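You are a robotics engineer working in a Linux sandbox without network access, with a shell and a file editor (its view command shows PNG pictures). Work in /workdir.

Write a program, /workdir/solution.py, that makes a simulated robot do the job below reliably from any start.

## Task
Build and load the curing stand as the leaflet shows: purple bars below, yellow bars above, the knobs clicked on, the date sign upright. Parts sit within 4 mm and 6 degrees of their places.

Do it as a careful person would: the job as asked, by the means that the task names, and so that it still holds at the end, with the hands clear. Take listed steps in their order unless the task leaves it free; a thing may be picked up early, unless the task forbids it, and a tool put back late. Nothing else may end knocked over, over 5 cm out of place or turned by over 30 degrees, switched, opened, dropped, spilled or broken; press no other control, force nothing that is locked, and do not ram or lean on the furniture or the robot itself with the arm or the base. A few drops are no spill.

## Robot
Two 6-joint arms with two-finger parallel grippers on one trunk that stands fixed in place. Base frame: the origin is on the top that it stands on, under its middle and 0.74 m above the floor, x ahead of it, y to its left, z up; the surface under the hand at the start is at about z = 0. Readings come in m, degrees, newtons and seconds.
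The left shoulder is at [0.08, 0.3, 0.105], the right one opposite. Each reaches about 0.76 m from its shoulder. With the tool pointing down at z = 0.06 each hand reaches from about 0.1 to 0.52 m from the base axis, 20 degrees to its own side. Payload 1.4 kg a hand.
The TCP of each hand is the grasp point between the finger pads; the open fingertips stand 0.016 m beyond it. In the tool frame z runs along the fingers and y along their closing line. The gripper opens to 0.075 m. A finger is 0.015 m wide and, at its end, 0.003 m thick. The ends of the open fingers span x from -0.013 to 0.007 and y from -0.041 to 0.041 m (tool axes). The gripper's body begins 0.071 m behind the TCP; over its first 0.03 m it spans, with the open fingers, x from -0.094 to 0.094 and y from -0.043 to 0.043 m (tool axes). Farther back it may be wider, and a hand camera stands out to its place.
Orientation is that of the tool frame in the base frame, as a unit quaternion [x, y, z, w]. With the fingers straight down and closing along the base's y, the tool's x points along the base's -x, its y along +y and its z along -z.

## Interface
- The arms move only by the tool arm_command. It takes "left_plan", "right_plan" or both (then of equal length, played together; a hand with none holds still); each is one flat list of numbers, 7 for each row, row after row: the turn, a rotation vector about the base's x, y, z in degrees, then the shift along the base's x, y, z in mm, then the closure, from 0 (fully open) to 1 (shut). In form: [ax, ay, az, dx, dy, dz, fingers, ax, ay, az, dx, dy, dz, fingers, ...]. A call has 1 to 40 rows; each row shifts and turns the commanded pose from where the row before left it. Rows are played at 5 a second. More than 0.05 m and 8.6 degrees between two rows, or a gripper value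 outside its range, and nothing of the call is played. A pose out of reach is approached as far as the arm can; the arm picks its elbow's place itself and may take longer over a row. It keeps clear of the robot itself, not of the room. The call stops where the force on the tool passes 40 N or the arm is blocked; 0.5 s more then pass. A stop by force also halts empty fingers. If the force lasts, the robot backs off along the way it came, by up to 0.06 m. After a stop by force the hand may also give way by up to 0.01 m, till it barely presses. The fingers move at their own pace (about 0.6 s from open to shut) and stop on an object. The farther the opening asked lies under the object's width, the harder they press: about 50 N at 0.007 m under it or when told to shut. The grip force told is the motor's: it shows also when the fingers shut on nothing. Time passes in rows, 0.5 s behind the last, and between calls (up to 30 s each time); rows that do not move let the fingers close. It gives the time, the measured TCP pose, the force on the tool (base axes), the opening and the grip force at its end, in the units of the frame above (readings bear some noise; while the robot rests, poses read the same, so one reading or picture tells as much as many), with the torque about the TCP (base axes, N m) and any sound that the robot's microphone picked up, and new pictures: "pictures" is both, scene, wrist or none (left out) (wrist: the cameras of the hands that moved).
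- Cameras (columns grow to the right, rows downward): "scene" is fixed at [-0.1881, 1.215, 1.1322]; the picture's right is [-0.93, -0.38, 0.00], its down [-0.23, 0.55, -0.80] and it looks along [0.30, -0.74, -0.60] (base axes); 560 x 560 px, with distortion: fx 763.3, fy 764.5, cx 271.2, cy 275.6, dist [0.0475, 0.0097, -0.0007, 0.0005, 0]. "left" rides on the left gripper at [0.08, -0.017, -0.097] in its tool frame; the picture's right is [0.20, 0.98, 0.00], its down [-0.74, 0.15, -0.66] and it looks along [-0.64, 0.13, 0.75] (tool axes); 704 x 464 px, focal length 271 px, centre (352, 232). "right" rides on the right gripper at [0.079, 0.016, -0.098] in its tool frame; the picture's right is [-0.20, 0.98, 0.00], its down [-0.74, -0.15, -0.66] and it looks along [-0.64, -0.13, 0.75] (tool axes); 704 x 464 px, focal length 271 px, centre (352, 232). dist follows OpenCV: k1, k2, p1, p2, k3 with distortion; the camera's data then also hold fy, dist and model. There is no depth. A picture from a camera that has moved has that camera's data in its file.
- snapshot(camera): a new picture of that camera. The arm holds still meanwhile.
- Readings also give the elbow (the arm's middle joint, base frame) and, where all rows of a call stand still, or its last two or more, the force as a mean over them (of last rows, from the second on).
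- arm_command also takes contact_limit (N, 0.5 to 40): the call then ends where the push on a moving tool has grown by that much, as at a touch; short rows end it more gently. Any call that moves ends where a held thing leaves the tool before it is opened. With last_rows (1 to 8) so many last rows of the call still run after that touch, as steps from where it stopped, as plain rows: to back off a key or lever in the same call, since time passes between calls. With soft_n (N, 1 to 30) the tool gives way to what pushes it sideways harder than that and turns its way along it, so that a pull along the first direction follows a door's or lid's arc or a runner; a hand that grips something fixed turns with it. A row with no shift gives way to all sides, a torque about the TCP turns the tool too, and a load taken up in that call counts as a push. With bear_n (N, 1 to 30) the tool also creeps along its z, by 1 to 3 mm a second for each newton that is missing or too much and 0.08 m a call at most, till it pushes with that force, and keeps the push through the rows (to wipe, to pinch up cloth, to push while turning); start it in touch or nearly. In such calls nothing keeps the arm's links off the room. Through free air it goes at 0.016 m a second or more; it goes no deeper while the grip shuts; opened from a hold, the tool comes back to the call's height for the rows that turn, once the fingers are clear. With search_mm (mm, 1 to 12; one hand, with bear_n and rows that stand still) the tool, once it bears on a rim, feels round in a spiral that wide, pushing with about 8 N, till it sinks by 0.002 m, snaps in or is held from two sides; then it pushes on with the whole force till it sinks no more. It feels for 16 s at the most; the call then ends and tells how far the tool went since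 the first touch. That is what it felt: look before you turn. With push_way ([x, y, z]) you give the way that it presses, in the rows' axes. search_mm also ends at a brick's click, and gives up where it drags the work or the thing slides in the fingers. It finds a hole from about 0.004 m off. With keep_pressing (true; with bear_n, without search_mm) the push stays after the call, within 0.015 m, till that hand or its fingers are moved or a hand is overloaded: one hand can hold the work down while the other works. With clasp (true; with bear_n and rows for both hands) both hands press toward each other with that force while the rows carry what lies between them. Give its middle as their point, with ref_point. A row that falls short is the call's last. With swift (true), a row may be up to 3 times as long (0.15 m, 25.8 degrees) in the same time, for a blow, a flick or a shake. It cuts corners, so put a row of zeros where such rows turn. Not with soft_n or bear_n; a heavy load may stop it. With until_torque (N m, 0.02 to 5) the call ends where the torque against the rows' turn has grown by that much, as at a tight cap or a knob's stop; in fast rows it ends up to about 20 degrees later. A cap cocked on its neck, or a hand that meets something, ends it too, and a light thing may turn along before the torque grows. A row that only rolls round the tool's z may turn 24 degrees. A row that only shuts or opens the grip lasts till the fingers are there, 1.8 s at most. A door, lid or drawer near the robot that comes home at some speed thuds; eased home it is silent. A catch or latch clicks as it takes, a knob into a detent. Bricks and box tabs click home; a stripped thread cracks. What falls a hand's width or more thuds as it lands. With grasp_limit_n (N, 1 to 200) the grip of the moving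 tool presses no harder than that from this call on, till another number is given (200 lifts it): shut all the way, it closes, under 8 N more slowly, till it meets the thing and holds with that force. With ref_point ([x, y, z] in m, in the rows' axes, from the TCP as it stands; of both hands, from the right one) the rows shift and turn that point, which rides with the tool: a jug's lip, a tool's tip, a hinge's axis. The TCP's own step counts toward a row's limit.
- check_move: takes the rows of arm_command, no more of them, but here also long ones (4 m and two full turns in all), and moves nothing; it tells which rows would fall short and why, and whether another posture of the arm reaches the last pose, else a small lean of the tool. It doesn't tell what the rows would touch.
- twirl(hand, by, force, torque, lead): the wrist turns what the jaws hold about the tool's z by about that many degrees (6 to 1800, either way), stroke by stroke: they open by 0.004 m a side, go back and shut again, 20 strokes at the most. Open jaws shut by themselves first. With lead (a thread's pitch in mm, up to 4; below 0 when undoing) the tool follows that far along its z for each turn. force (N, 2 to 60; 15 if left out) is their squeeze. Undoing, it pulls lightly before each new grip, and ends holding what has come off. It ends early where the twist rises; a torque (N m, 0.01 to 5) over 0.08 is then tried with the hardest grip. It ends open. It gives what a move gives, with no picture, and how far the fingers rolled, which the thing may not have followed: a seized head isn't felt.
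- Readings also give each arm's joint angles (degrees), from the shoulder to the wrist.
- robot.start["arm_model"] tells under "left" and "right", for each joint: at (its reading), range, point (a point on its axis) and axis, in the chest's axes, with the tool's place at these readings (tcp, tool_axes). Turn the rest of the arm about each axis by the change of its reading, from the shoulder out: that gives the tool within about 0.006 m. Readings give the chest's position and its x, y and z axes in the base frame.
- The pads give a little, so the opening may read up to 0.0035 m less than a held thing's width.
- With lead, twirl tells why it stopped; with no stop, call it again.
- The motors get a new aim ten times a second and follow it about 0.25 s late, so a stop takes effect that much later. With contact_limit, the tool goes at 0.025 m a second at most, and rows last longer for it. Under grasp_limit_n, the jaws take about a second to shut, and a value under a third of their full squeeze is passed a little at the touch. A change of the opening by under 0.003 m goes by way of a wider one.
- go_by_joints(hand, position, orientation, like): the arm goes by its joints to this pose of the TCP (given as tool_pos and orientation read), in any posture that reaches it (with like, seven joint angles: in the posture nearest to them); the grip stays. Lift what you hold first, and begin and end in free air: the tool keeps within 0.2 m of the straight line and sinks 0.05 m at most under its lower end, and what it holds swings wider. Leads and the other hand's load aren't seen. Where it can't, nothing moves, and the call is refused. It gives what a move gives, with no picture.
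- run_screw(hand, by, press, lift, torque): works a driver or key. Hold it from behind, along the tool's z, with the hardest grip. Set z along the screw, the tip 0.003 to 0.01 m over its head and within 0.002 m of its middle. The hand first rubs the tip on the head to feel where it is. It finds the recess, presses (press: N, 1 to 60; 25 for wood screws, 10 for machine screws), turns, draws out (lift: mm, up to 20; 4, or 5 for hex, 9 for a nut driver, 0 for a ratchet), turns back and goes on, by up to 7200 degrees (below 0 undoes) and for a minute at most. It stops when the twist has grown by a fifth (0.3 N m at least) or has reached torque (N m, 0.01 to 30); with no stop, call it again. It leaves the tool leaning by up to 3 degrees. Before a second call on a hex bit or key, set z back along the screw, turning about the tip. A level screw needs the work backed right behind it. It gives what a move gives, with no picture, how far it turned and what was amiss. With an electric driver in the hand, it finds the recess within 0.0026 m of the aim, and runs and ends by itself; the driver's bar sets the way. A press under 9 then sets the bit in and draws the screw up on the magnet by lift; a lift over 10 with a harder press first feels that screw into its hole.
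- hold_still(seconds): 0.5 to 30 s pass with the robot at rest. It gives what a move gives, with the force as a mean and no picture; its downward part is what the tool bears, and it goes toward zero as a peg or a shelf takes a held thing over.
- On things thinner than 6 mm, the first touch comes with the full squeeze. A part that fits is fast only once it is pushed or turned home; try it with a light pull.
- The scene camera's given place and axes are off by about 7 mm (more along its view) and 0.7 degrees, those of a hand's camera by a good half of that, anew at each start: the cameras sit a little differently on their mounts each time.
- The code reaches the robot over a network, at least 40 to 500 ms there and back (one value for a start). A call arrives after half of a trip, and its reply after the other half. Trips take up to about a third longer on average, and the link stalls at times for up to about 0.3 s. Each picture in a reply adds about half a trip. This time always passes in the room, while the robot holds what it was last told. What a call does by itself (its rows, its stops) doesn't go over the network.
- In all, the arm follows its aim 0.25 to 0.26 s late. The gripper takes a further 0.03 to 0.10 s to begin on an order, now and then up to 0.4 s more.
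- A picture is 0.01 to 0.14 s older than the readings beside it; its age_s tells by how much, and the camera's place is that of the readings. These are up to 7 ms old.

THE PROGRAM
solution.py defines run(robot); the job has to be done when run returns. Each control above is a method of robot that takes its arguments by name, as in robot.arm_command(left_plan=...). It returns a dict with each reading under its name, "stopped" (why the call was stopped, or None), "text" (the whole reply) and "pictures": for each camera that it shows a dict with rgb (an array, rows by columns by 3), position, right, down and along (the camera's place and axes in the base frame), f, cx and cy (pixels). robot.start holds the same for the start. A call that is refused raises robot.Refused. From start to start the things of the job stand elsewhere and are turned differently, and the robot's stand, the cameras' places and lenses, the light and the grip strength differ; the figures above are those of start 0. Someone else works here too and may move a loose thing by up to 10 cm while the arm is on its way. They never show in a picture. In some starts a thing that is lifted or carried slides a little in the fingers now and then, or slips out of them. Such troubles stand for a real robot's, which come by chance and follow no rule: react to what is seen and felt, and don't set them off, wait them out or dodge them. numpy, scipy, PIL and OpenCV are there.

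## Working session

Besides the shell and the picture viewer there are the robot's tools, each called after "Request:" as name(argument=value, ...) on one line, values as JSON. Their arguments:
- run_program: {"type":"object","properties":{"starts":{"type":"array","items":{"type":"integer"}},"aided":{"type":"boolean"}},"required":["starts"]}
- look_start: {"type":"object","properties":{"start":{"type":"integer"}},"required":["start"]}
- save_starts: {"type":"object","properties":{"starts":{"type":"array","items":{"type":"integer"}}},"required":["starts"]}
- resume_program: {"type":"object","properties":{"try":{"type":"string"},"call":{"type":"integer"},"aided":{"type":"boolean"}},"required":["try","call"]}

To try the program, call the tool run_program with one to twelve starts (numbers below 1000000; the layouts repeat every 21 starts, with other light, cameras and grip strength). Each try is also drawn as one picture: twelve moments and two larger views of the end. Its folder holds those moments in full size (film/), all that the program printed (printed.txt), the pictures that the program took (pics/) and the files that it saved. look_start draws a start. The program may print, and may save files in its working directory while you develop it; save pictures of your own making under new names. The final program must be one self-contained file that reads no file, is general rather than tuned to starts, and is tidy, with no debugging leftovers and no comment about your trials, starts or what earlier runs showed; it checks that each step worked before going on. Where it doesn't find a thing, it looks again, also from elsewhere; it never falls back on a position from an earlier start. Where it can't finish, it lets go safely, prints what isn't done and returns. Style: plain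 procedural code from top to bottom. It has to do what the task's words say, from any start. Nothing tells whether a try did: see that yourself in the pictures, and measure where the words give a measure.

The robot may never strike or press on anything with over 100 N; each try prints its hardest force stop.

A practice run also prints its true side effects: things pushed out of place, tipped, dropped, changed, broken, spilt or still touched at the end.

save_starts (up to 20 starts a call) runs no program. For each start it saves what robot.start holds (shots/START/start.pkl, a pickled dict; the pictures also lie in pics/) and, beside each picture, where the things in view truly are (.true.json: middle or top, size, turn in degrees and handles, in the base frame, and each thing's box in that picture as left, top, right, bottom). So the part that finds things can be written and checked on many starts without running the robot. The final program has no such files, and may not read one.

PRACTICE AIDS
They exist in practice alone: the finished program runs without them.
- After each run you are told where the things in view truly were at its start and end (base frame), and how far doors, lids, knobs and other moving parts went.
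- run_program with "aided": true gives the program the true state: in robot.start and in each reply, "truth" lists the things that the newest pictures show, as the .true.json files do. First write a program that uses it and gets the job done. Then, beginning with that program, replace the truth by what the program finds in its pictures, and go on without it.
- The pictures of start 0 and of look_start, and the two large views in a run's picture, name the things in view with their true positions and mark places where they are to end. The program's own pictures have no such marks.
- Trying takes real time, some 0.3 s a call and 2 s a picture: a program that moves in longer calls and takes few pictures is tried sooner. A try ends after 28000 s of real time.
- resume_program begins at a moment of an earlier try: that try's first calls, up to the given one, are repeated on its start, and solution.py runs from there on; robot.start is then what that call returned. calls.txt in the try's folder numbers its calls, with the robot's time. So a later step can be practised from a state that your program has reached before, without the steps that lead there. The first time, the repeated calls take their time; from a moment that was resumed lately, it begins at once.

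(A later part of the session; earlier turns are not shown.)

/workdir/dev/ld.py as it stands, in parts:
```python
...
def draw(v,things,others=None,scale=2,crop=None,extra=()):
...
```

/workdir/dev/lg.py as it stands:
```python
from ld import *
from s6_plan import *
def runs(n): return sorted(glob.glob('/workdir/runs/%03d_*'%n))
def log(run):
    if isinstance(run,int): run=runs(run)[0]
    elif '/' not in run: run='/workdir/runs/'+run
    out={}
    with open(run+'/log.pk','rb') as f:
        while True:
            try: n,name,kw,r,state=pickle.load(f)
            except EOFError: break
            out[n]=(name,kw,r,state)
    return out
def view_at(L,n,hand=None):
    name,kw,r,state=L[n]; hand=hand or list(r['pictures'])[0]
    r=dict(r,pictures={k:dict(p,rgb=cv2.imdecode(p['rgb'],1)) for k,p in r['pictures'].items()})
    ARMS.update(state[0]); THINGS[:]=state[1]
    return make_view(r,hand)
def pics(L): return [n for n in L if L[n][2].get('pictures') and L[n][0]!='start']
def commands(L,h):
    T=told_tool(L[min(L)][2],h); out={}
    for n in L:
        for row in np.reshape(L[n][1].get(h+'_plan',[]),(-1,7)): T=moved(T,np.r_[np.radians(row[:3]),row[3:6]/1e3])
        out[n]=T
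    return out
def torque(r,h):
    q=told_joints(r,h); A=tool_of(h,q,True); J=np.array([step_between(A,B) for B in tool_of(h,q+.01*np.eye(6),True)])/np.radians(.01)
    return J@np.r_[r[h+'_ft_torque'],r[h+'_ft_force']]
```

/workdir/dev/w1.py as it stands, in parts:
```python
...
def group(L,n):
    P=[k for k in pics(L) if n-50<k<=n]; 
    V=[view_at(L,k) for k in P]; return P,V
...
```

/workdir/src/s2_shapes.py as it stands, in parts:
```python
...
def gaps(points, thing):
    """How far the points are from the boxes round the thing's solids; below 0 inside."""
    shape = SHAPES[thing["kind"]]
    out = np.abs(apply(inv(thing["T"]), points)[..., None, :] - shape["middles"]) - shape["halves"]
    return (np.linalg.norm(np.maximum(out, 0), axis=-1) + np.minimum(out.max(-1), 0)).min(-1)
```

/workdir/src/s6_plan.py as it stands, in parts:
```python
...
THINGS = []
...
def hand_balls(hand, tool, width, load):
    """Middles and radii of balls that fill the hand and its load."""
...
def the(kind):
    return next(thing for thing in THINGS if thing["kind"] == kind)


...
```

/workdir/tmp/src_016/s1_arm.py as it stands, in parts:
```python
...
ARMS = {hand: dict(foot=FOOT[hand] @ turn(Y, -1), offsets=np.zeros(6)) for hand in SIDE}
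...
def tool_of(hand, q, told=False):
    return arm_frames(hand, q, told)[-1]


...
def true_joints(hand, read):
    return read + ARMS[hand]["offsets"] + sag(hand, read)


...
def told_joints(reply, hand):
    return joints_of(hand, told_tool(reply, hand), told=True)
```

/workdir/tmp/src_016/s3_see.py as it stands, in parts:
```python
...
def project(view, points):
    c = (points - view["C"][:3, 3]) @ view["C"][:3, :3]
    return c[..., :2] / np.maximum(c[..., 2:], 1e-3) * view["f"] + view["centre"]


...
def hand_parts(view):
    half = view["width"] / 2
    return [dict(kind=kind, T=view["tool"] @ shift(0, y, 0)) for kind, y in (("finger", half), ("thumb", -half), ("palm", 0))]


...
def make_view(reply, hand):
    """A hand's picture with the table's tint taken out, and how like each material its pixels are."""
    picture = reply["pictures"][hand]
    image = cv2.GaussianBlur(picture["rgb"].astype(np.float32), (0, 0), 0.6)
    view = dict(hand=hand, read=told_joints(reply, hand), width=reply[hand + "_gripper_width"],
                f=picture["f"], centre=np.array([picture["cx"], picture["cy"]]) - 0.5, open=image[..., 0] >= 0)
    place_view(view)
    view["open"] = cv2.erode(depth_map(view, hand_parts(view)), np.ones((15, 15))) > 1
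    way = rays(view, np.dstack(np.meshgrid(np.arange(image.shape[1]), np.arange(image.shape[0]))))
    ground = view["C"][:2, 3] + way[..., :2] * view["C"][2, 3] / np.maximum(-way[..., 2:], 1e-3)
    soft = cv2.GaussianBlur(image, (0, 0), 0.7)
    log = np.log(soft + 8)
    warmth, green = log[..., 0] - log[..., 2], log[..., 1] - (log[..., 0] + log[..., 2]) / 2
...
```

```bash
cd /workdir/dev; export OMP_NUM_THREADS=1 OPENBLAS_NUM_THREADS=1; cat kn.py; python kn.py 2>&1 | cut -c1-260 | head -70
```

```text
import re,glob,sys
for f in sorted(glob.glob('/workdir/runs/01[56]_*/printed.txt')):
    cur=None; out=[]
    for l in open(f):
        m=re.match(r'\[(\d+)\] (\w+) (left|right) grip (\d+) place (\w+)',l)
        if m: cur=m.group(2); 
        if m and cur=='knob': out.append('\n   [%s] %s g%s p%s:'%(m.group(1),m.group(3)[0],m.group(4),m.group(5))); first=True
        if cur=='knob':
            m=re.match(r'\[\d+\]   ease ([\d.]+) ([\d.]+) \[(.*?)\].*\] ?(.*)',l)
            if m and (float(m.group(1)) or float(m.group(2))):
                v=[float(x) for x in m.group(3).split()]; out.append('%s%.1f%s'%('| ' if float(m.group(2))>1.5 else 'F%s:'%m.group(1),v[2],'!' if 'snap' in m.group(4) else ''))
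            if 'pop' in l: out.append('POP')
    print(f.split('/')[-2],' '.join(out)[:900])
015_start43 
   [463] l g4 p1: | -1.2 F3:-1.0! 
   [492] r g4 p3: 
   [494] l g0 p3: | 1.1 F3:-0.5! 
   [520] r g4 p0: POP POP | 0.7 F3:-0.4! 
   [548] l g7 p2: | -3.9! F3:-0.9
015_start44 
   [280] l g4 p2: | 0.0 F3:0.2! 
   [303] l g5 p0: | 0.1 F3:0.0! 
   [328] l g4 p1: | 0.8 F3:-0.3! 
   [355] l g0 p3: | -0.2 F3:-1.2!
015_start45 
   [297] l g4 p2: 
   [299] l g4 p2: 
   [301] l g4 p1: | 0.1 F3:0.2! 
   [326] l g5 p2: | -2.4 F3:-0.5! 
   [351] l g6 p0: | -1.2 F3:-0.0! 
   [377] r g6 p3: 
   [378] r g7 p3: 
   [379] r g7 p3: 
   [380] r g7 p3: 
   [382] r g7 p3: 
   [384] l g6 p3: | 0.4 F3:-0.9!
015_start51 
   [339] r g4 p3: | -0.2 F3:-1.4! 
   [366] l g5 p1: 
   [368] r g0 p0: | 0.9 F3:-0.1! 
   [395] l g6 p1: | -1.7 F3:-1.1! 
   [422] r g5 p2: 
   [423] r g5 p2: 
   [424] r g6 p2: 
   [425] r g6 p2: 
   [426] r g5 p2: 
   [427] r g6 p2: 
   [428] r g6 p2: 
   [429] r g6 p2: 
   [430] r g5 p2: 
   [431] r g7 p2: 
   [432] r g7 p2: 
   [433] r g7 p2: 
   [434] r g7 p2: 
   [435] r g7 p2: 
   [436] r g7 p2: 
   [437] l g2 pNone: F3:-1.1 
   [462] r g4 p2: 
   [463] r g5 p2: 
   [464] r g4 p2: 
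   [465] r g5 p2: 
   [466] r g4 p2: 
   [467] r g4 p2: 
   [468] r g4 p2: 
   [469] r g4 p2: 
   [470] r g4 p2: 
   [471] r g5 p2: 
   [472] r g3 p2: 
   [473] r g3 p2: 
   [474] r g6 p2: 
   [475] r g3 p2: 
   [476] r g5 p2: 
   [477] r g3 p2: 
   [478] r g5 p2: 
   [479] r g3 p2: 
   [480] r g5 p2: 
   [481] r g3 p2: 
   [482] r g1 p2: 
   [483] r g3 p2: 
   [484] r g5 p2: 
   [485] r g0 p2: 
   [4
015_start53 
```

```bash
cd /workdir/dev; export OMP_NUM_THREADS=1 OPENBLAS_NUM_THREADS=1; python kn.py 2>&1 | sed -n '/016_start43/,$p' | grep -v ': $' | cut -c1-260; cat > kn2.py <<'E'
import re,glob
for f in sorted(glob.glob('/workdir/runs/016_*/printed.txt')):
    cur=None; print(f.split('/')[-2])
    for l in open(f):
        m=re.match(r'\[(\d+)\] (\w+) (left|right) grip (\d+) place (\w+)',l)
        if m: cur=m.group(2)
        if m and cur=='knob': print('\n  [%s] %s g%s p%s:'%(m.group(1),m.group(3)[0],m.group(4),m.group(5)),end='')
        m=re.match(r'\[(\d+)\]   load ([\d.]+) (\d+) \(([\d.]+)\) \[(.*?)\] \[(.*?)\]',l)
        if m and cur=='knob':
            v=[float(x) for x in m.group(5).split()]; a=[float(x) for x in m.group(6).split()]
            print(' %s(%s) %.1f,%.1f,%.1f/%.0f;'%(m.group(2)[1:],m.group(4)[1:],*v,a[1]),end='')
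    print()
E
python kn2.py | grep -v ':$' | cut -c1-230
```

```text
016_start43 
   [283] l g11 p1: | -2.0 F3:-1.5! 
   [309] r g11 p3: | -0.6 F3:-0.7! 
   [336] r g13 p0: | 0.3 F3:-0.1! 
   [363] r g6 p2: | 1.2 F3:-0.5!
016_start47 
   [313] l g11 p1: | 1.4 F3:-0.2! 
   [339] r g11 p3: | 1.9 F3:-3.0 F8:-4.0 F14:-5.2! 
   [369] r g6 p0: | 0.9 F3:-1.0! 
   [400] r g7 p2: | -1.4 F3:-0.8!
016_start48 
   [468] l g11 p3: | -0.2 F3:-0.8! 
   [492] l g12 p1: | 3.4 F3:-2.1 F8:-3.0 F14:-5.0! POP F22:-9.6! 
   [523] r g6 p0: | -0.2 F3:-0.9! 
   [549] r g12 p2: | 0.0 F3:-0.9!
016_start49 
   [381] l g11 p1: | -1.4 F3:0.5 F8:-0.7! 
   [412] r g11 p3: | -1.0 F3:-0.4! 
   [441] l g13 p2: | 0.2 F3:-0.3! 
   [850] l g0 pNone: F3:-0.0 
   [877] r g3 p0: | 1.3 F3:3.9 F8:1.9 F14:0.5 F22:-2.5 | -1.3 F3:1.8 F8:-0.1 F14:-1.8 F22:-4.7 | -0.1 F3:3.0 F8:1.3 F14:-0.6 F22:-3.0 | -0.5 F3:1.5 F8:-0.5 F14:-2.4 F22:-5.2 | 0.9 F3:3.0 F8:1.1 F14:-0.5 F22:-3.3 | 0.8 F3:2.1 F8:0.2 F14:-1.8 F22:-3.9 F3:0.8
016_start50 
   [283] l g11 p2: | 0.7 F3:-0.5! 
   [309] l g11 p1: | 1.0 F3:-0.0! 
   [335] l g12 p0: | 0.5 F3:-1.9! 
   [367] l g12 p3: | -0.6 F3:0.2!
016_start51 
   [282] r g11 p3: | 1.0 F3:-1.2! 
   [412] l g16 p2: F3:-1.2 
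   [486] l g12 p1: | 3.9 F3:-1.6 F8:-2.9 F14:-5.7! 
   [514] r g8 p0: | -0.3 F3:0.6! 
   [541] l g16 p2: F3:-1.8 
   [614] l g16 p2: | -3.2! F3:-1.4
016_start53 
   [312] l g11 p3: | -0.0 F3:3.5 F8:2.5 F14:0.3 F22:-1.0 | 1.1 F3:4.9 F8:3.8 F14:1.4 F22:-7.2 | 1.6 F3:5.0 F8:3.0 F14:-4.8! 
   [363] l g12 p1: | -0.1 F3:-0.1! 
   [386] l g12 p0: | -0.2 F3:-0.2! 
   [410] l g13 p2: | 0.9 F3:0.4!
016_start54 
   [281] l g12 p3: | -1.8 F3:-0.5! 
   [309] l g12 p1: | 3.4 F3:-2.0 F8:-4.0! POP F14:-7.4! 
   [341] r g12 p2: | 1.2 F3:-0.7! 
   [371] r g12 p0: | 0.2 F3:-0.0!
016_start55 
   [294] l g11 p2: | 1.1 F3:4.8 F8:3.8 F14:2.8 F22:-6.4 | 1.5 F3:5.0 F8:3.9 F14:2.9 F22:-1.8 | 1.4 F3:5.1 F8:4.2 F14:3.3 F22:-1.9 | 1.2 F3:4.9 F8:4.0 F14:2.9 F22:-7.3! POP 
   [415] r g16 p0: | 11.0 | 2.3 F3:4.8 F8:2.7 F3:1.2 
   [517] l g11 p2: | 0.3 F3:2.0 F8:1.5 F14:0.8 F22:-0.7 | -0.1 F3:2.2 F8:1.8 F14:0.8 F22:-0.5 | 0.2 F3:2.3 F8:1.6 F14:1.0 F22:-0.3 | -0.4 F3:2.1 F8:1.4 F14:0.9 F22:-0.4 | -0.2 F3:2.1 F8:1.7 F14:0.8 F22:-0.8 | -1.2 F3:1.9 F8:0.9 F14:0.3 F22:-1.1 F3:-6.0 
   [673] l g12 p0: | 0.2 F3:-0.1! 
   [694] l g13 p1: | -0.6 F3:-0.7! 
   [721] r g12 p3: | 0.6 F3:-1.4! 
   [934] l g11 p2: | -0.3 F3:1.1 F8:0.4 F14:-0.4 F22:-5.8 | 0.1 F3:-0.0 F8:-0.6 F14:-1.5 F22:-4.9 | -0.0 F3:-0.3 F8:-1.1 F14:-2.3 F22:-6.4 | 0.7 F3:-0.6 F8:-1.4 F14:-2.4 F22:-6.5 | 0.0 F3:0.3 F8:-0.2 F14:-1.2 F22:-5.3 | 0.2 F3:-1.5 F8:-2.4 F14:-3.4 F22:-8.1 F3
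   
016_start43

  [283] l g11 p1: .89(.89) -1.2,0.1,0.6/1; .89(.89) -1.0,0.1,0.7/2;
  [309] r g11 p3: .87(.87) -1.2,-0.2,0.5/1; .90(.90) -1.2,-0.4,0.2/1;
  [336] r g13 p0: .92(.92) -2.4,-0.6,1.3/-1; .84(.84) -1.1,0.2,0.1/1;
  [363] r g6 p2: .90(.90) -1.5,-0.2,-0.7/-0; .88(.88) -1.6,-0.2,-0.6/-0;
016_start47

  [313] l g11 p1: .61(.61) -1.1,0.5,-0.8/0; .61(.61) -1.1,0.4,-0.8/-0;
  [339] r g11 p3: .65(.55) -4.2,-0.8,6.7/6; .49(.49) 0.1,0.0,-0.5/-0;
  [369] r g6 p0: .88(.88) 0.1,0.1,0.0/-1; .89(.89) -0.1,0.0,0.2/-0;
  [400] r g7 p2: .88(.88) -0.7,-0.0,-0.4/0; .88(.88) -0.7,0.0,-0.5/0;
016_start48

  [468] l g11 p3: .87(.81) -2.0,0.1,2.0/3; .78(.78) -1.4,0.2,1.2/1;
  [492] l g12 p1: .74(.65) -3.7,0.6,6.4/4; .74(.74) 0.0,0.0,0.0/0;
  [523] r g6 p0: .90(.90) 0.5,0.0,0.9/-2; .89(.89) 0.1,-0.0,1.1/-2;
  [549] r g12 p2: .64(.64) -1.3,-0.1,-0.6/0; .89(.83) -2.7,-0.5,0.9/-1;
016_start49

  [381] l g11 p1: .68(.68) -0.5,0.0,-1.4/-1; .74(.74) -0.6,0.0,-0.8/0;
  [412] r g11 p3: .84(.84) -0.7,-0.2,1.5/1; .74(.74) -0.4,-0.3,0.8/1;
  [441] l g13 p2: .92(.92) -0.7,-0.1,-0.2/-2; .91(.91) -0.7,-0.1,-0.2/-0;
  [850] l g0 pNone: .86(.86) -2.9,-0.1,0.2/-0; .83(.76) -3.4,-0.0,2.0/2;
  [877] r g3 p0: .57(.47) -3.3,-0.3,-1.2/-10; .56(.44) -3.7,-0.4,-0.9/-11; .48(.48) -1.3,0.1,-2.0/-1; .52(.52) -1.3,0.1,-1.8/-1; .57(.57) -1.6,-0.1,-2.4/-1; .55(.49) -3.7,-0.3,-1.6/-10; .52(.52) -1.6,0.0,-2.1/-1; .54(.54) -1.6,-0.
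016_start50

  [283] l g11 p2: .69(.69) -1.0,0.3,0.4/1; .59(.59) -1.1,0.3,0.5/0;
  [309] l g11 p1: .58(.58) -0.7,0.1,-0.6/-0; .67(.67) -0.7,0.2,-0.2/-0;
  [335] l g12 p0: .79(.79) -1.1,-0.0,0.3/2; .76(.69) -2.7,0.5,2.5/-0;
  [367] l g12 p3: .58(.51) -2.7,0.6,2.4/-0; .52(.52) -1.3,0.2,0.5/2;
016_start51

  [282] r g11 p3: .90(.90) -1.1,-0.4,0.3/0; .84(.84) -1.1,-0.4,0.6/1;
  [412] l g16 p2: .40(.40) -0.2,0.3,-0.4/-1; .91(.91) -1.4,0.4,0.6/2; .92(.92) -1.1,0.3,0.1/2;
  [486] l g12 p1: .74(.74) -2.0,1.1,4.1/5; .80(.80) -1.8,0.9,3.9/6;
  [514] r g8 p0: .72(.72) -0.8,-0.5,0.3/-2; .71(.71) -0.6,-0.3,0.2/-2;
  [541] l g16 p2: .29(.29) -0.0,0.1,0.2/5; .92(.80) -0.1,0.6,-0.8/12; .92(.85) 0.2,0.4,-1.2/12;
  [614] l g16 p2: .59(.50) -0.3,-0.1,-0.9/-6; .51(.51) -0.6,0.2,-0.8/-2;
016_start53

  [312] l g11 p3: .68(.52) -4.4,1.1,9.0/7; .53(.46) -0.7,0.1,1.8/1; .57(.57) 0.1,0.1,-0.5/-0; .54(.54) 0.2,0.0,-0.6/-0; .60(.60) 0.1,0.1,-0.6/-0; .53(.53) 0.2,0.1,-0.9/-0;
  [363] l g12 p1: .60(.60) -0.9,0.2,0.6/0; .59(.59) -0.9,0.2,0.6/1;
  [386] l g12 p0: .64(.64) -1.1,0.3,0.0/1; .57(.57) -1.1,0.3,0.1/1;
  [410] l g13 p2: .76(.69) -1.1,0.5,0.6/1; .64(.64) -0.7,0.2,0.1/1;
016_start54

  [281] l g12 p3: .86(.78) -1.4,-0.0,0.9/1; .66(.66) -1.1,0.2,-0.5/-1;
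  [309] l g12 p1: .84(.84) -2.9,0.9,4.3/3; .85(.79) -1.9,0.6,3.3/5;
  [341] r g12 p2: .76(.76) -1.0,-0.5,0.4/1; .88(.88) -0.9,-0.4,0.2/1;
  [371] r g12 p0: .91(.91) -1.2,-0.2,-0.6/-1; .92(.92) -1.2,-0.2,-0.5/-0;
016_start55

  [294] l g11 p2: .75(.65) -4.1,1.2,6.2/6; .73(.73) -0.0,0.1,0.0/-0; .72(.72) -0.4,0.0,-0.3/-0; .68(.68) -0.4,0.1,0.1/0; .72(.72) -0.3,0.1,-0.5/-0; .75(.75) -0.3,0.1,-0.1/0; .73(.73) -0.3,0.0,-0.7/-0; .72(.72) -0.1,-0.1,-0.2/0; .9
  [415] r g16 p0: .40(.40) -0.1,-0.1,-1.7/10; .62(.62) -0.1,0.1,-0.2/0; .43(.43) -0.4,-0.1,-0.8/5; .33(.33) 0.2,-0.4,-0.6/1; .38(.38) -0.5,0.0,-0.1/-0; .64(.64) -1.7,0.1,0.5/13; .32(.32) -0.1,0.2,-0.3/-4;
  [517] l g11 p2: .47(.47) -0.9,0.1,-1.3/0; .50(.50) -0.9,0.4,-1.2/0; .50(.50) -0.8,0.3,-1.7/0; .50(.50) -1.2,0.4,-1.5/0; .58(.50) -6.5,0.3,4.9/1; .50(.50) -1.2,0.4,-1.4/0; .50(.50) -1.4,0.3,-1.3/0; .50(.50) -1.2,0.5,-1.5/0; .45(.
  [673] l g12 p0: .87(.87) -0.1,-0.2,0.8/1; .83(.83) -0.3,0.1,0.2/-0;
  [694] l g13 p1: .73(.73) -0.9,0.0,-0.0/0; .77(.77) -0.9,0.1,-0.0/0;
  [721] r g12 p3: .57(.37) -4.0,-1.0,5.7/3; .44(.30) -2.5,-0.1,4.1/4;
  [934] l g11 p2: .66(.30) -5.8,-0.9,7.9/11; .52(.52) 0.3,1.9,-2.6/-0; .57(.57) -1.8,1.4,-0.2/-1; .57(.31) -2.0,1.8,-0.3/-2; .55(.17) -0.8,2.1,-1.6/-4; .52(.52) -0.0,0.4,-0.8/-0; .50(.50) -0.8,0.8,-1.4/-2; .43(.43) -0.3,0.3,-0.2/1
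  [1142] r g18 pNone: .71(.71) -1.1,0.1,-6.3/5; .73(.73) -1.4,0.2,-6.0/7;
  [1163] l g3 p2: .70(.70) 0.0,0.2,0.4/1; .78(.78) -0.1,0.1,0.2/1; .72(.62) -4.3,1.3,5.8/-3; .72(.72) 0.1,-0.2,-0.9/-1; .78(.78) 0.2,-0.0,-0.7/-1; .67(.67) 0.0,-0.1,-0.2/-1; .66(.66) 0.1,-0.0,-0.9/-1; .71(.71) 0.1,-0.1,-0.3/-1; .8
  [1295] l g4 p2: .78(.78) -0.5,0.5,-3.3/-5; .64(.64) -0.0,0.5,-0.8/-1; .83(.83) -1.1,-0.2,-1.2/-1; .69(.54) -7.0,3.7,7.9/-4; .66(.66) 0.1,0.3,-0.4/-1; .73(.63) -12.9,0.4,11.8/11; .65(.65) 0.2,-0.3,0.0/1; .64(.64) 0.1,0.3,0.1/1; .
```

```bash
cd /workdir/dev; cat kt.py; grep -n "" ../runs/016_start49/printed.txt | sed -n '/\[46[0-9]\]/,/\[877\]/p' | grep -v "follow\|doubt \(post\|purple\)" | cut -c1-230 | head -70
```

```text
from lg import *
# kt.py RUN kind calls... : crops round the loose (or held) thing of that kind nearest the TCP
L=log(sys.argv[1]); ims=[]
for n in map(int,sys.argv[3:]):
    v=view_at(L,n); h=v['hand']; load=ARMS[h].get('load')
    t=dict(load,T=v['tool']@load['grip']) if load else min([t for t in THINGS if t['kind']==sys.argv[2] and 'place' not in t],key=lambda t:np.linalg.norm(t['T'][:3,3]-v['tool'][:3,3]))
    c=np.vstack(SHAPES[t['kind']]['solids']).mean(0)
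    uv=project(v,apply(t['T'],c[None]))[0]; s=1 if sys.argv[2]=='knob' else 2
    c=np.r_[np.maximum(uv-[52*s,44*s],0),uv+[52*s,44*s]]
    ims.append(cv2.putText(cv2.resize(draw(v,[t],scale=4,crop=c),(416,352)).copy(),str(n),(5,25),0,.8,(0,0,255),2) )
cv2.imwrite('../tmp/m.png',np.vstack([np.hstack((ims+[ims[0]*0]*3)[i:i+3]) for i in range(0,len(ims),3)]))
216:[461]   settle 3 [-0.45  0.28 -1.01] [ 0.05  0.14 -0.12] droop [-0.13 -1.39  1.66 -0.63 -0.15 -0.09] q [64. 38. 51. 53. 85. -5.]
217:[462]   load 0.91 24 (0.91) [-0.65 -0.08 -0.2 ] [ 0.03 -0.41 -0.03] doubt [0.48 0.13 0.54] TRUE knob [ 283. -199.  149.] yaw -128.0 tilt 1
218:[462]   stand deck 0.96 293 [0.26 0.3  0.4 ] [ 0.04 -0.06  0.22] doubt [0.11 0.07 0.11]
219:[462]   miss [  0.31   0.37 -17.59] [-1.08 -0.35  0.1 ]
220:[463]   ease 0.0 2.0 [ 0.76 -0.92  0.16] [-0.32 -0.1  -0.03] F [ 0.9 -2.   1.5] 
221:[464]   ease 3 1.0 [ 0.62  1.36 -0.31] [-0.23 -0.16  0.01] F [-1.2  0.7  0.2] snap
222:[468]   stand deck 0.96 238 [ 0.43 -0.3  -0.21] [ 0.05 -0.03  0.24] doubt [0.11 0.07 0.13]
223:[468]   check 0.88 27 [ 0.22 -0.81 -0.2 ] [-0.32  0.58  0.13] doubt [0.32 0.63 0.38] TRUE knob [ 284. -200.  132.] yaw -128.0 tilt 0
224:[468] knob right grip 5 place 0 14.3 [0.39 0.1  0.  ]
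225:[475]   target open 63 0.93 30 [ 1.14 -1.49  0.02] [ 0.01 -0.01  0.11] doubt [0.12 0.11 0.39] TRUE post [368.  43.  69.] yaw -52.0 tilt 0
226:[480]   settle 3 [-1.12 -0.74 -1.45] [ 0.    0.01 -0.16] droop [-0.14  0.86 -0.66 -0.2  -0.26 -0.07] q [ 67.  54.  64.  57. 126. -93.]
227:[481]   shut 0.0217 [0.92 0.83 1.44]
228:[482]   ease 0.0 0.0 [-1.81 -1.62 -6.95] [-0.85  0.5   0.09] F [-0.7 -1.2 -0.3] 
229:  [484] heard: thud
230:  [484] stopped: stopped in row 27 (right hand): the held thing left the tool; the commanded pose is now the measured one
231:Trouble: the right arm was stopped: stopped in row 27 (right hand): the held thing left the tool; the commanded pose is now the measured one
233:[531]   seek knob 0.74 s0.72 n234 [377. 233.  11.] z-0.00 | T0.79 s0.71 n234 [370. 228.  11.] z0.28 | T0.79 s0.69 n214 [382. 219.   4.] z0.71 | 0.69 s0.72 n216 [377. 224.   0.] z1.00
234:[531]   found knob [377.25 232.74  11.5 ] [-0.14 -0.99 -0.  ] TRUE sign [407. 214.  31.] yaw -109.0 tilt 0
237:[531] knob left grip 18 place None 14.9 [0.38 0.23 0.01]
238:[536]   target open 37 0.60 36 [-0.39 -0.29 -0.01] [-0.   -0.    0.31] doubt [0.31 0.27 0.37] TRUE sign [407. 214.  31.] yaw -109.0 tilt 0
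239:Trouble: the knob part is not where it was
241:[581]   seek knob T0.91 s0.72 n129 [384. 229.  14.] z-0.25 | T0.75 s0.71 n117 [378. 217.   5.] z0.61 | 0.67 s0.77 n123 [377. 232.  12.] z0.00 | 0.61 s0.77 n117 [377. 225.   0.] z1.00
242:[581]   found knob [384.17 228.87  13.68] [-0.76 -0.61 -0.25] TRUE sign [407. 214.  31.] yaw -109.0 tilt 0
245:Trouble: no hand can move a knob part
249:[621] knob left grip 16 place None 15.1 [0.38 0.23 0.01]
250:[626]   target open 37 0.94 38 [-0.18  0.69  0.08] [-7.99  7.43  6.71] doubt [0.22 0.37 0.85] TRUE sign [407. 214.  31.] yaw -109.0 tilt 0
251:[626] knob right grip 4 place 0 12.9 [0.38 0.23 0.01]
252:[633]   target open 37 0.81 34 [ 1.29  0.76 -1.63] [-0.73  0.65  0.42] doubt [0.55 0.37 0.26] TRUE sign [407. 214.  31.] yaw -109.0 tilt 0
253:[638]   settle 3 [-0.86 -3.01 -5.19] [-0.27  0.3  -0.27] droop [ 0.01 -0.24  2.63 -0.2  -0.06  0.37] q [ 66.  58.  49.  32. 115.   5.]
254:Trouble: the hand does not get round the knob part
258:[683] knob left grip 16 place None 16.6 [0.38 0.23 0.01]
259:[688]   target open 37 0.87 38 [-0.98 -0.25  1.43] [ 0.15 -0.41  1.32] doubt [0.17 0.44 0.87] TRUE sign [407. 214.  31.] yaw -110.0 tilt 0
260:[693]   settle 3 [-0.05 -1.12 -4.85] [-0.51  0.44 -0.08] droop [-0.92  1.91  0.68 -2.23 -3.   -0.32] q [  30.   -3.  144.   15.  108. -103.]
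261:  [694] stopped: stopped in row 1 (left hand): the force on the tool passed its limit at 40 N (the readings are from after the stop); the commanded pose is now the measured one
262:Trouble: the left arm was stopped: stopped in row 1 (left hand): the force on the tool passed its limit at 40 N (the readings are from after the stop); the commanded pose is now the measured one
266:[741] knob left grip 1 place None 16.7 [0.39 0.23 0.01]
267:[745]   target open 37 0.90 36 [ 1.25  0.22 -0.72] [0.06 0.07 1.94] doubt [0.43 0.25 0.62] TRUE sign [407. 214.  31.] yaw -110.0 tilt 0
268:[750]   settle 3 [-4.69  0.84 -5.65] [0.15 1.18 0.09] droop [ 0.07  1.32  1.44  0.56  0.26 -0.08] q [  6.   2. 131.  24.  89.  58.]
269:Trouble: the hand does not get round the knob part
273:[795] knob left grip 17 place None 16.3 [0.39 0.23 0.01]
274:[800]   target open 37 0.79 36 [-0.48 -1.12  0.37] [ 0.53 -0.36  0.86] doubt [0.14 0.42 0.7 ] TRUE sign [411. 212.  31.] yaw -109.0 tilt 0
275:[805]   settle 3 [ 0.52 -1.7  -5.16] [-0.5   0.42 -0.42] droop [-0.39  2.47  0.77 -2.87 -2.24 -0.32] q [  25.   -2.  140.   21.   98. -103.]
276:Trouble: the hand does not get round the knob part
280:[850] knob left grip 0 place None 16.5 [0.39 0.23 0.01]
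281:[854]   target open 37 0.92 36 [ 0.46 -0.41  0.08] [ 0.49 -0.16  0.78] doubt [0.38 0.19 0.7 ] TRUE sign [411. 212.  31.] yaw -109.0 tilt 0
282:[859]   settle 3 [ 1.7  -0.18 -4.27] [ 0.27 -0.16  0.14] droop [ 0.5   1.89  0.79 -3.    1.01  0.38] q [  2.   6. 126.  31.  80.  55.]
283:[860]   shut 0.0218 [3.67 0.   2.03]
284:[861]   ease 0.0 0.0 [  0.7   -0.83 -13.78] [1.02 0.22 0.45] F [-0.4 -1.  -1.2] 
285:[864]   load 0.86 16 (0.86) [-2.85 -0.09  0.17] [-0.   -0.12 -0.  ] doubt [0.44 0.2  0.73] TRUE post [286.  44.  69.] yaw -52.0 tilt 0
286:[864]   miss [ -3.28   0.57 -49.48] [ 0.47  1.03 -0.14]
287:[867]   settle 1 [-0.65 -0.46 -0.11] [-0.01  0.23 -0.1 ] droop [-0.14  0.1  -0.22  0.1  -0.02 -0.14] q [ 24.  17. 109.  56.  89.  54.]
288:[868]   load 0.83 16 (0.76) [-3.43 -0.01  1.97] [0.   1.75 0.  ] doubt [0.46 0.22 0.7 ] TRUE post [286.  44.  69.] yaw -52.0 tilt 0
289:[868]   miss [-1.15 -0.83 -3.34] [ 0.92 -1.4  -0.1 ]
290:[872]   settle 3 [1.29 0.11 0.93] [-0.08 -0.14 -0.27] droop [-0.16  0.07 -0.37  0.08  0.06 -0.14] q [ 25.  16. 110.  55.  90.  55.]
291:[873]   ease 0.0 0.0 [0.56 0.59 1.22] [ 0.03 -0.11  0.13] F [1.6 0.  0.5] 
292:[874]   ease 3 0.0 [-0.11  1.99 -0.02] [ 0.45  0.12 -0.33] F [ 0.8 -1.4  3.2] 
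293:[877] knob right grip 3 place 0 16.2 [0.33 0.14 0.01]
```

```bash
cd /workdir/dev; export OMP_NUM_THREADS=1 OPENBLAS_NUM_THREADS=1; cat ld.py | head -40; cat > kh.py <<'E'
from lg import *
L=log('016_start49'); ims=[]
for n in (536,626,633,688,745,854):
    v=view_at(L,n); t=[t for t in THINGS if t['kind']=='knob' and 'place' not in t][0]; ho=[t for t in THINGS if t['kind'] in('holder','sign')]
    uv=project(v,t['T'][None,:3,3])[0]; c=np.r_[np.maximum(uv-[104,88],0),uv+[104,88]]
    ims.append(cv2.putText(cv2.resize(draw(v,[t]+ho,scale=3,crop=c),(520,440)).copy(),str(n),(5,25),0,.8,(0,0,255),2) )
cv2.imwrite('../tmp/m.png',np.vstack([np.hstack(ims[i:i+3]) for i in range(0,len(ims),3)]))
E
python kh.py
```

```text
import sys,pickle,glob; sys.path.insert(0,'/workdir/src')
import numpy as np
np.set_printoptions(precision=2,suppress=True,linewidth=200)
def replies(run):
    return [(h,r) for h,T,r,prev in pickle.load(open(f'/workdir/runs/{run}/log.pkl','rb')) if h in r.get('pictures',{})]
SURV=['006_start2']+sorted(f.split('/')[-1] for f in glob.glob('/workdir/runs/007_*') if glob.glob(f+'/log.pkl'))
import cv2
def init(R):
    import s1_arm as a, s4_cal as c
    c.CALIBRATION[:]=0
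    for hand in a.SIDE:
        r=[r for h,r in R if h==hand][0]
        a.ARMS[hand]=dict(foot=a.FOOT[hand]@a.turn(1,-1),offsets=np.zeros(6),mount=a.inv(a.told_tool(r,hand))@a.told_camera(r['pictures'][hand]))
def draw(v,things,others=None,scale=2,crop=None,extra=()):
    import s3_see as s
    im=cv2.resize(np.clip(v['image'],0,255).astype(np.uint8)[:,:,::-1],None,fx=scale,fy=scale,interpolation=cv2.INTER_CUBIC); U=[]
    for t in things:
        uv=s.seen_edges(v,t,others if others is not None else list(things)+s.hand_parts(v))['uv']; U.append(uv)
        for p in uv: cv2.circle(im,tuple((((p+.5)*scale-.5)*16).astype(int)),10,(255,0,0) if t['kind'] not in('purple',) else (0,255,0),-1,cv2.LINE_AA,4)
    if isinstance(crop,str):
        a=np.vstack(U); crop=np.r_[np.maximum(a.min(0)-14,0),a.max(0)+14] if len(a) else [0,0,50,50]
    if crop is not None:
        c=(np.array(crop)*scale).astype(int); im=im[c[1]:c[3],c[0]:c[2]]
    return im
def show(ims,cols=2,scale=1):
    from mont import mont
    mont(ims,'/workdir/tmp/m.png',cols,scale)
KIND={'curing stand base':'base','slatted deck':'deck','corner post':'post','new lavender soap bar':'purple','new calendula soap bar':'yellow','date sign':'sign','post knob':'knob'}
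def truth_things(R):
    import s1_arm as a
    out={}
    for h,r in R:
        for t in r.get('truth') or []:
            k=KIND[t['name']]; c=t['centre']
            z={'purple':.03,'yellow':.03,'post':.006,'sign':.008}.get(k,0)
            out[(k,round(c[0],2),round(c[1],2))]=dict(kind=k,T=a.shift(c[0],c[1],z)@a.turn(2,t['yaw'])@a.shift(0,0.0145*(k=='base'),0))
    return list(out.values())

def save_cal(run,extra=None):
    import s1_arm as a
```

View /workdir/tmp/m.png

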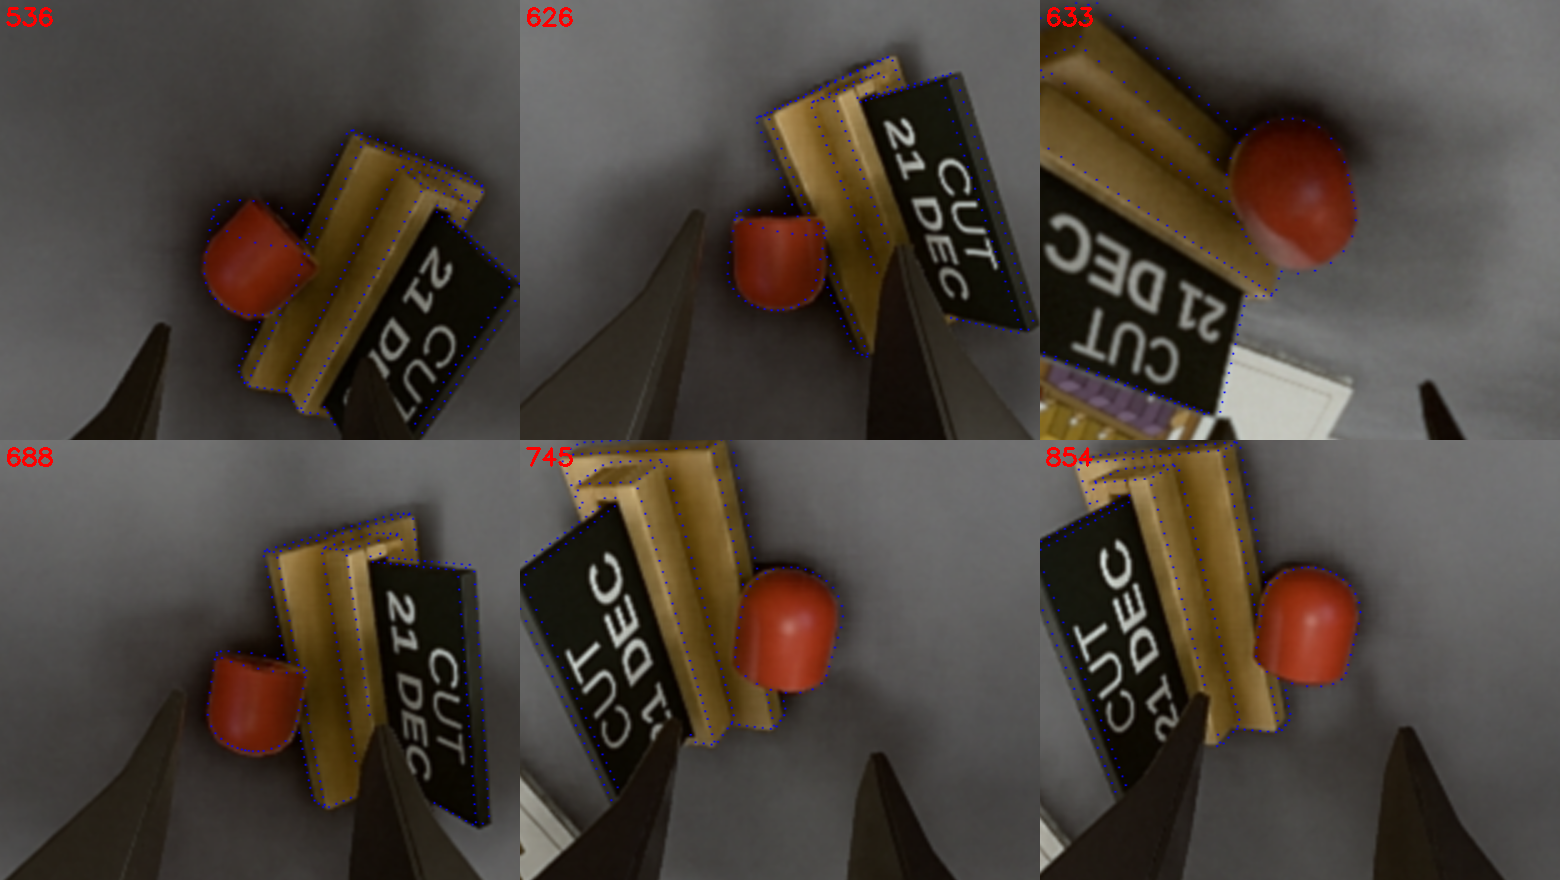

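```bash
cd /workdir/dev; export OMP_NUM_THREADS=1 OPENBLAS_NUM_THREADS=1; cat > kh2.py <<'E'
from lg import *
L=log('016_start49')
for p,n in ((633,638),(688,693),(745,750),(800,805),(854,859)):
    v=view_at(L,p); h=v['hand']; r=L[n][2]; T=tool_of(h,true_joints(h,told_joints(r,h)))
    pts,rad=hand_balls(h,T,r[h+'_gripper_width'],None); ho=the('holder')
    print(n,'roll %.2f'%T[2,1],'lowest tip %.1f'%((pts[:,2]-rad).min()*1e3),'to holder %.1f'%((gaps(pts,ho)-rad).min()*1e3))
L=log('016_start51'); ims=[]
for n in [n for n in pics(L) if 415<n<432 or 545<n<562]:
    v=view_at(L,n); print(n,ARMS[v['hand']]['load'] is not None)
    if ARMS[v['hand']]['load'] is not None and len(ims)<4: ims.append(cv2.putText(draw(v,[t for t in THINGS if t['kind'] in('deck','post')],others=THINGS+hand_parts(v),scale=1).copy(),str(n),(5,25),0,.8,(0,0,255),2))
cv2.imwrite('../tmp/m.png',np.vstack([np.hstack((ims+[ims[0]*0])[i:i+2]) for i in range(0,len(ims),2)]))
E
python kh2.py; grep -n -B3 "stand is not" ../runs/016_start51/printed.txt | cut -c1-200
```

```text
638 roll -0.36 lowest tip 0.4 to holder 5.9
693 roll 0.36 lowest tip 3.2 to holder 7.0
750 roll -0.37 lowest tip 1.7 to holder -1.7
805 roll 0.36 lowest tip 2.4 to holder 7.5
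859 roll -0.35 lowest tip 1.5 to holder 7.0
417 False
426 True
430 True
548 False
557 True
561 True
204-[422]   ease 0.0 0.0 [ 0.13  0.54 -1.32] [-0.07  0.25 -0.08] F [-0.6  0.2 -0.2] 
205-[426]   load 0.40 24 (0.40) [-0.16  0.32 -0.41] [-0.02 -1.32  0.06] doubt [0.34 0.18 0.47] TRUE post [ 288. -334.   69.] yaw -87.0 tilt 0
206-[426]   stand deck 0.29 209 [-0.24 -0.1  -2.53] [ 0.19 -0.02 -0.07] doubt [0.31 0.17 0.08]
207:Trouble: the stand is not where it was
--
258-[553]   ease 0.0 0.0 [ 0.58 -1.3  -0.96] [-0.17  0.23 -0.38] F [ 0.3 -1.4 -0.8] 
259-[557]   load 0.29 23 (0.29) [-0.03  0.12  0.16] [ 0.    4.73 -0.02] doubt [0.44 0.2  0.57] TRUE post [ 289. -334.   69.] yaw -87.0 tilt 0
260-[557]   stand deck 0.28 204 [ 1.19 -0.93 -1.57] [0.19 0.03 0.03] doubt [0.25 0.17 0.07]
261:Trouble: the stand is not where it was
```

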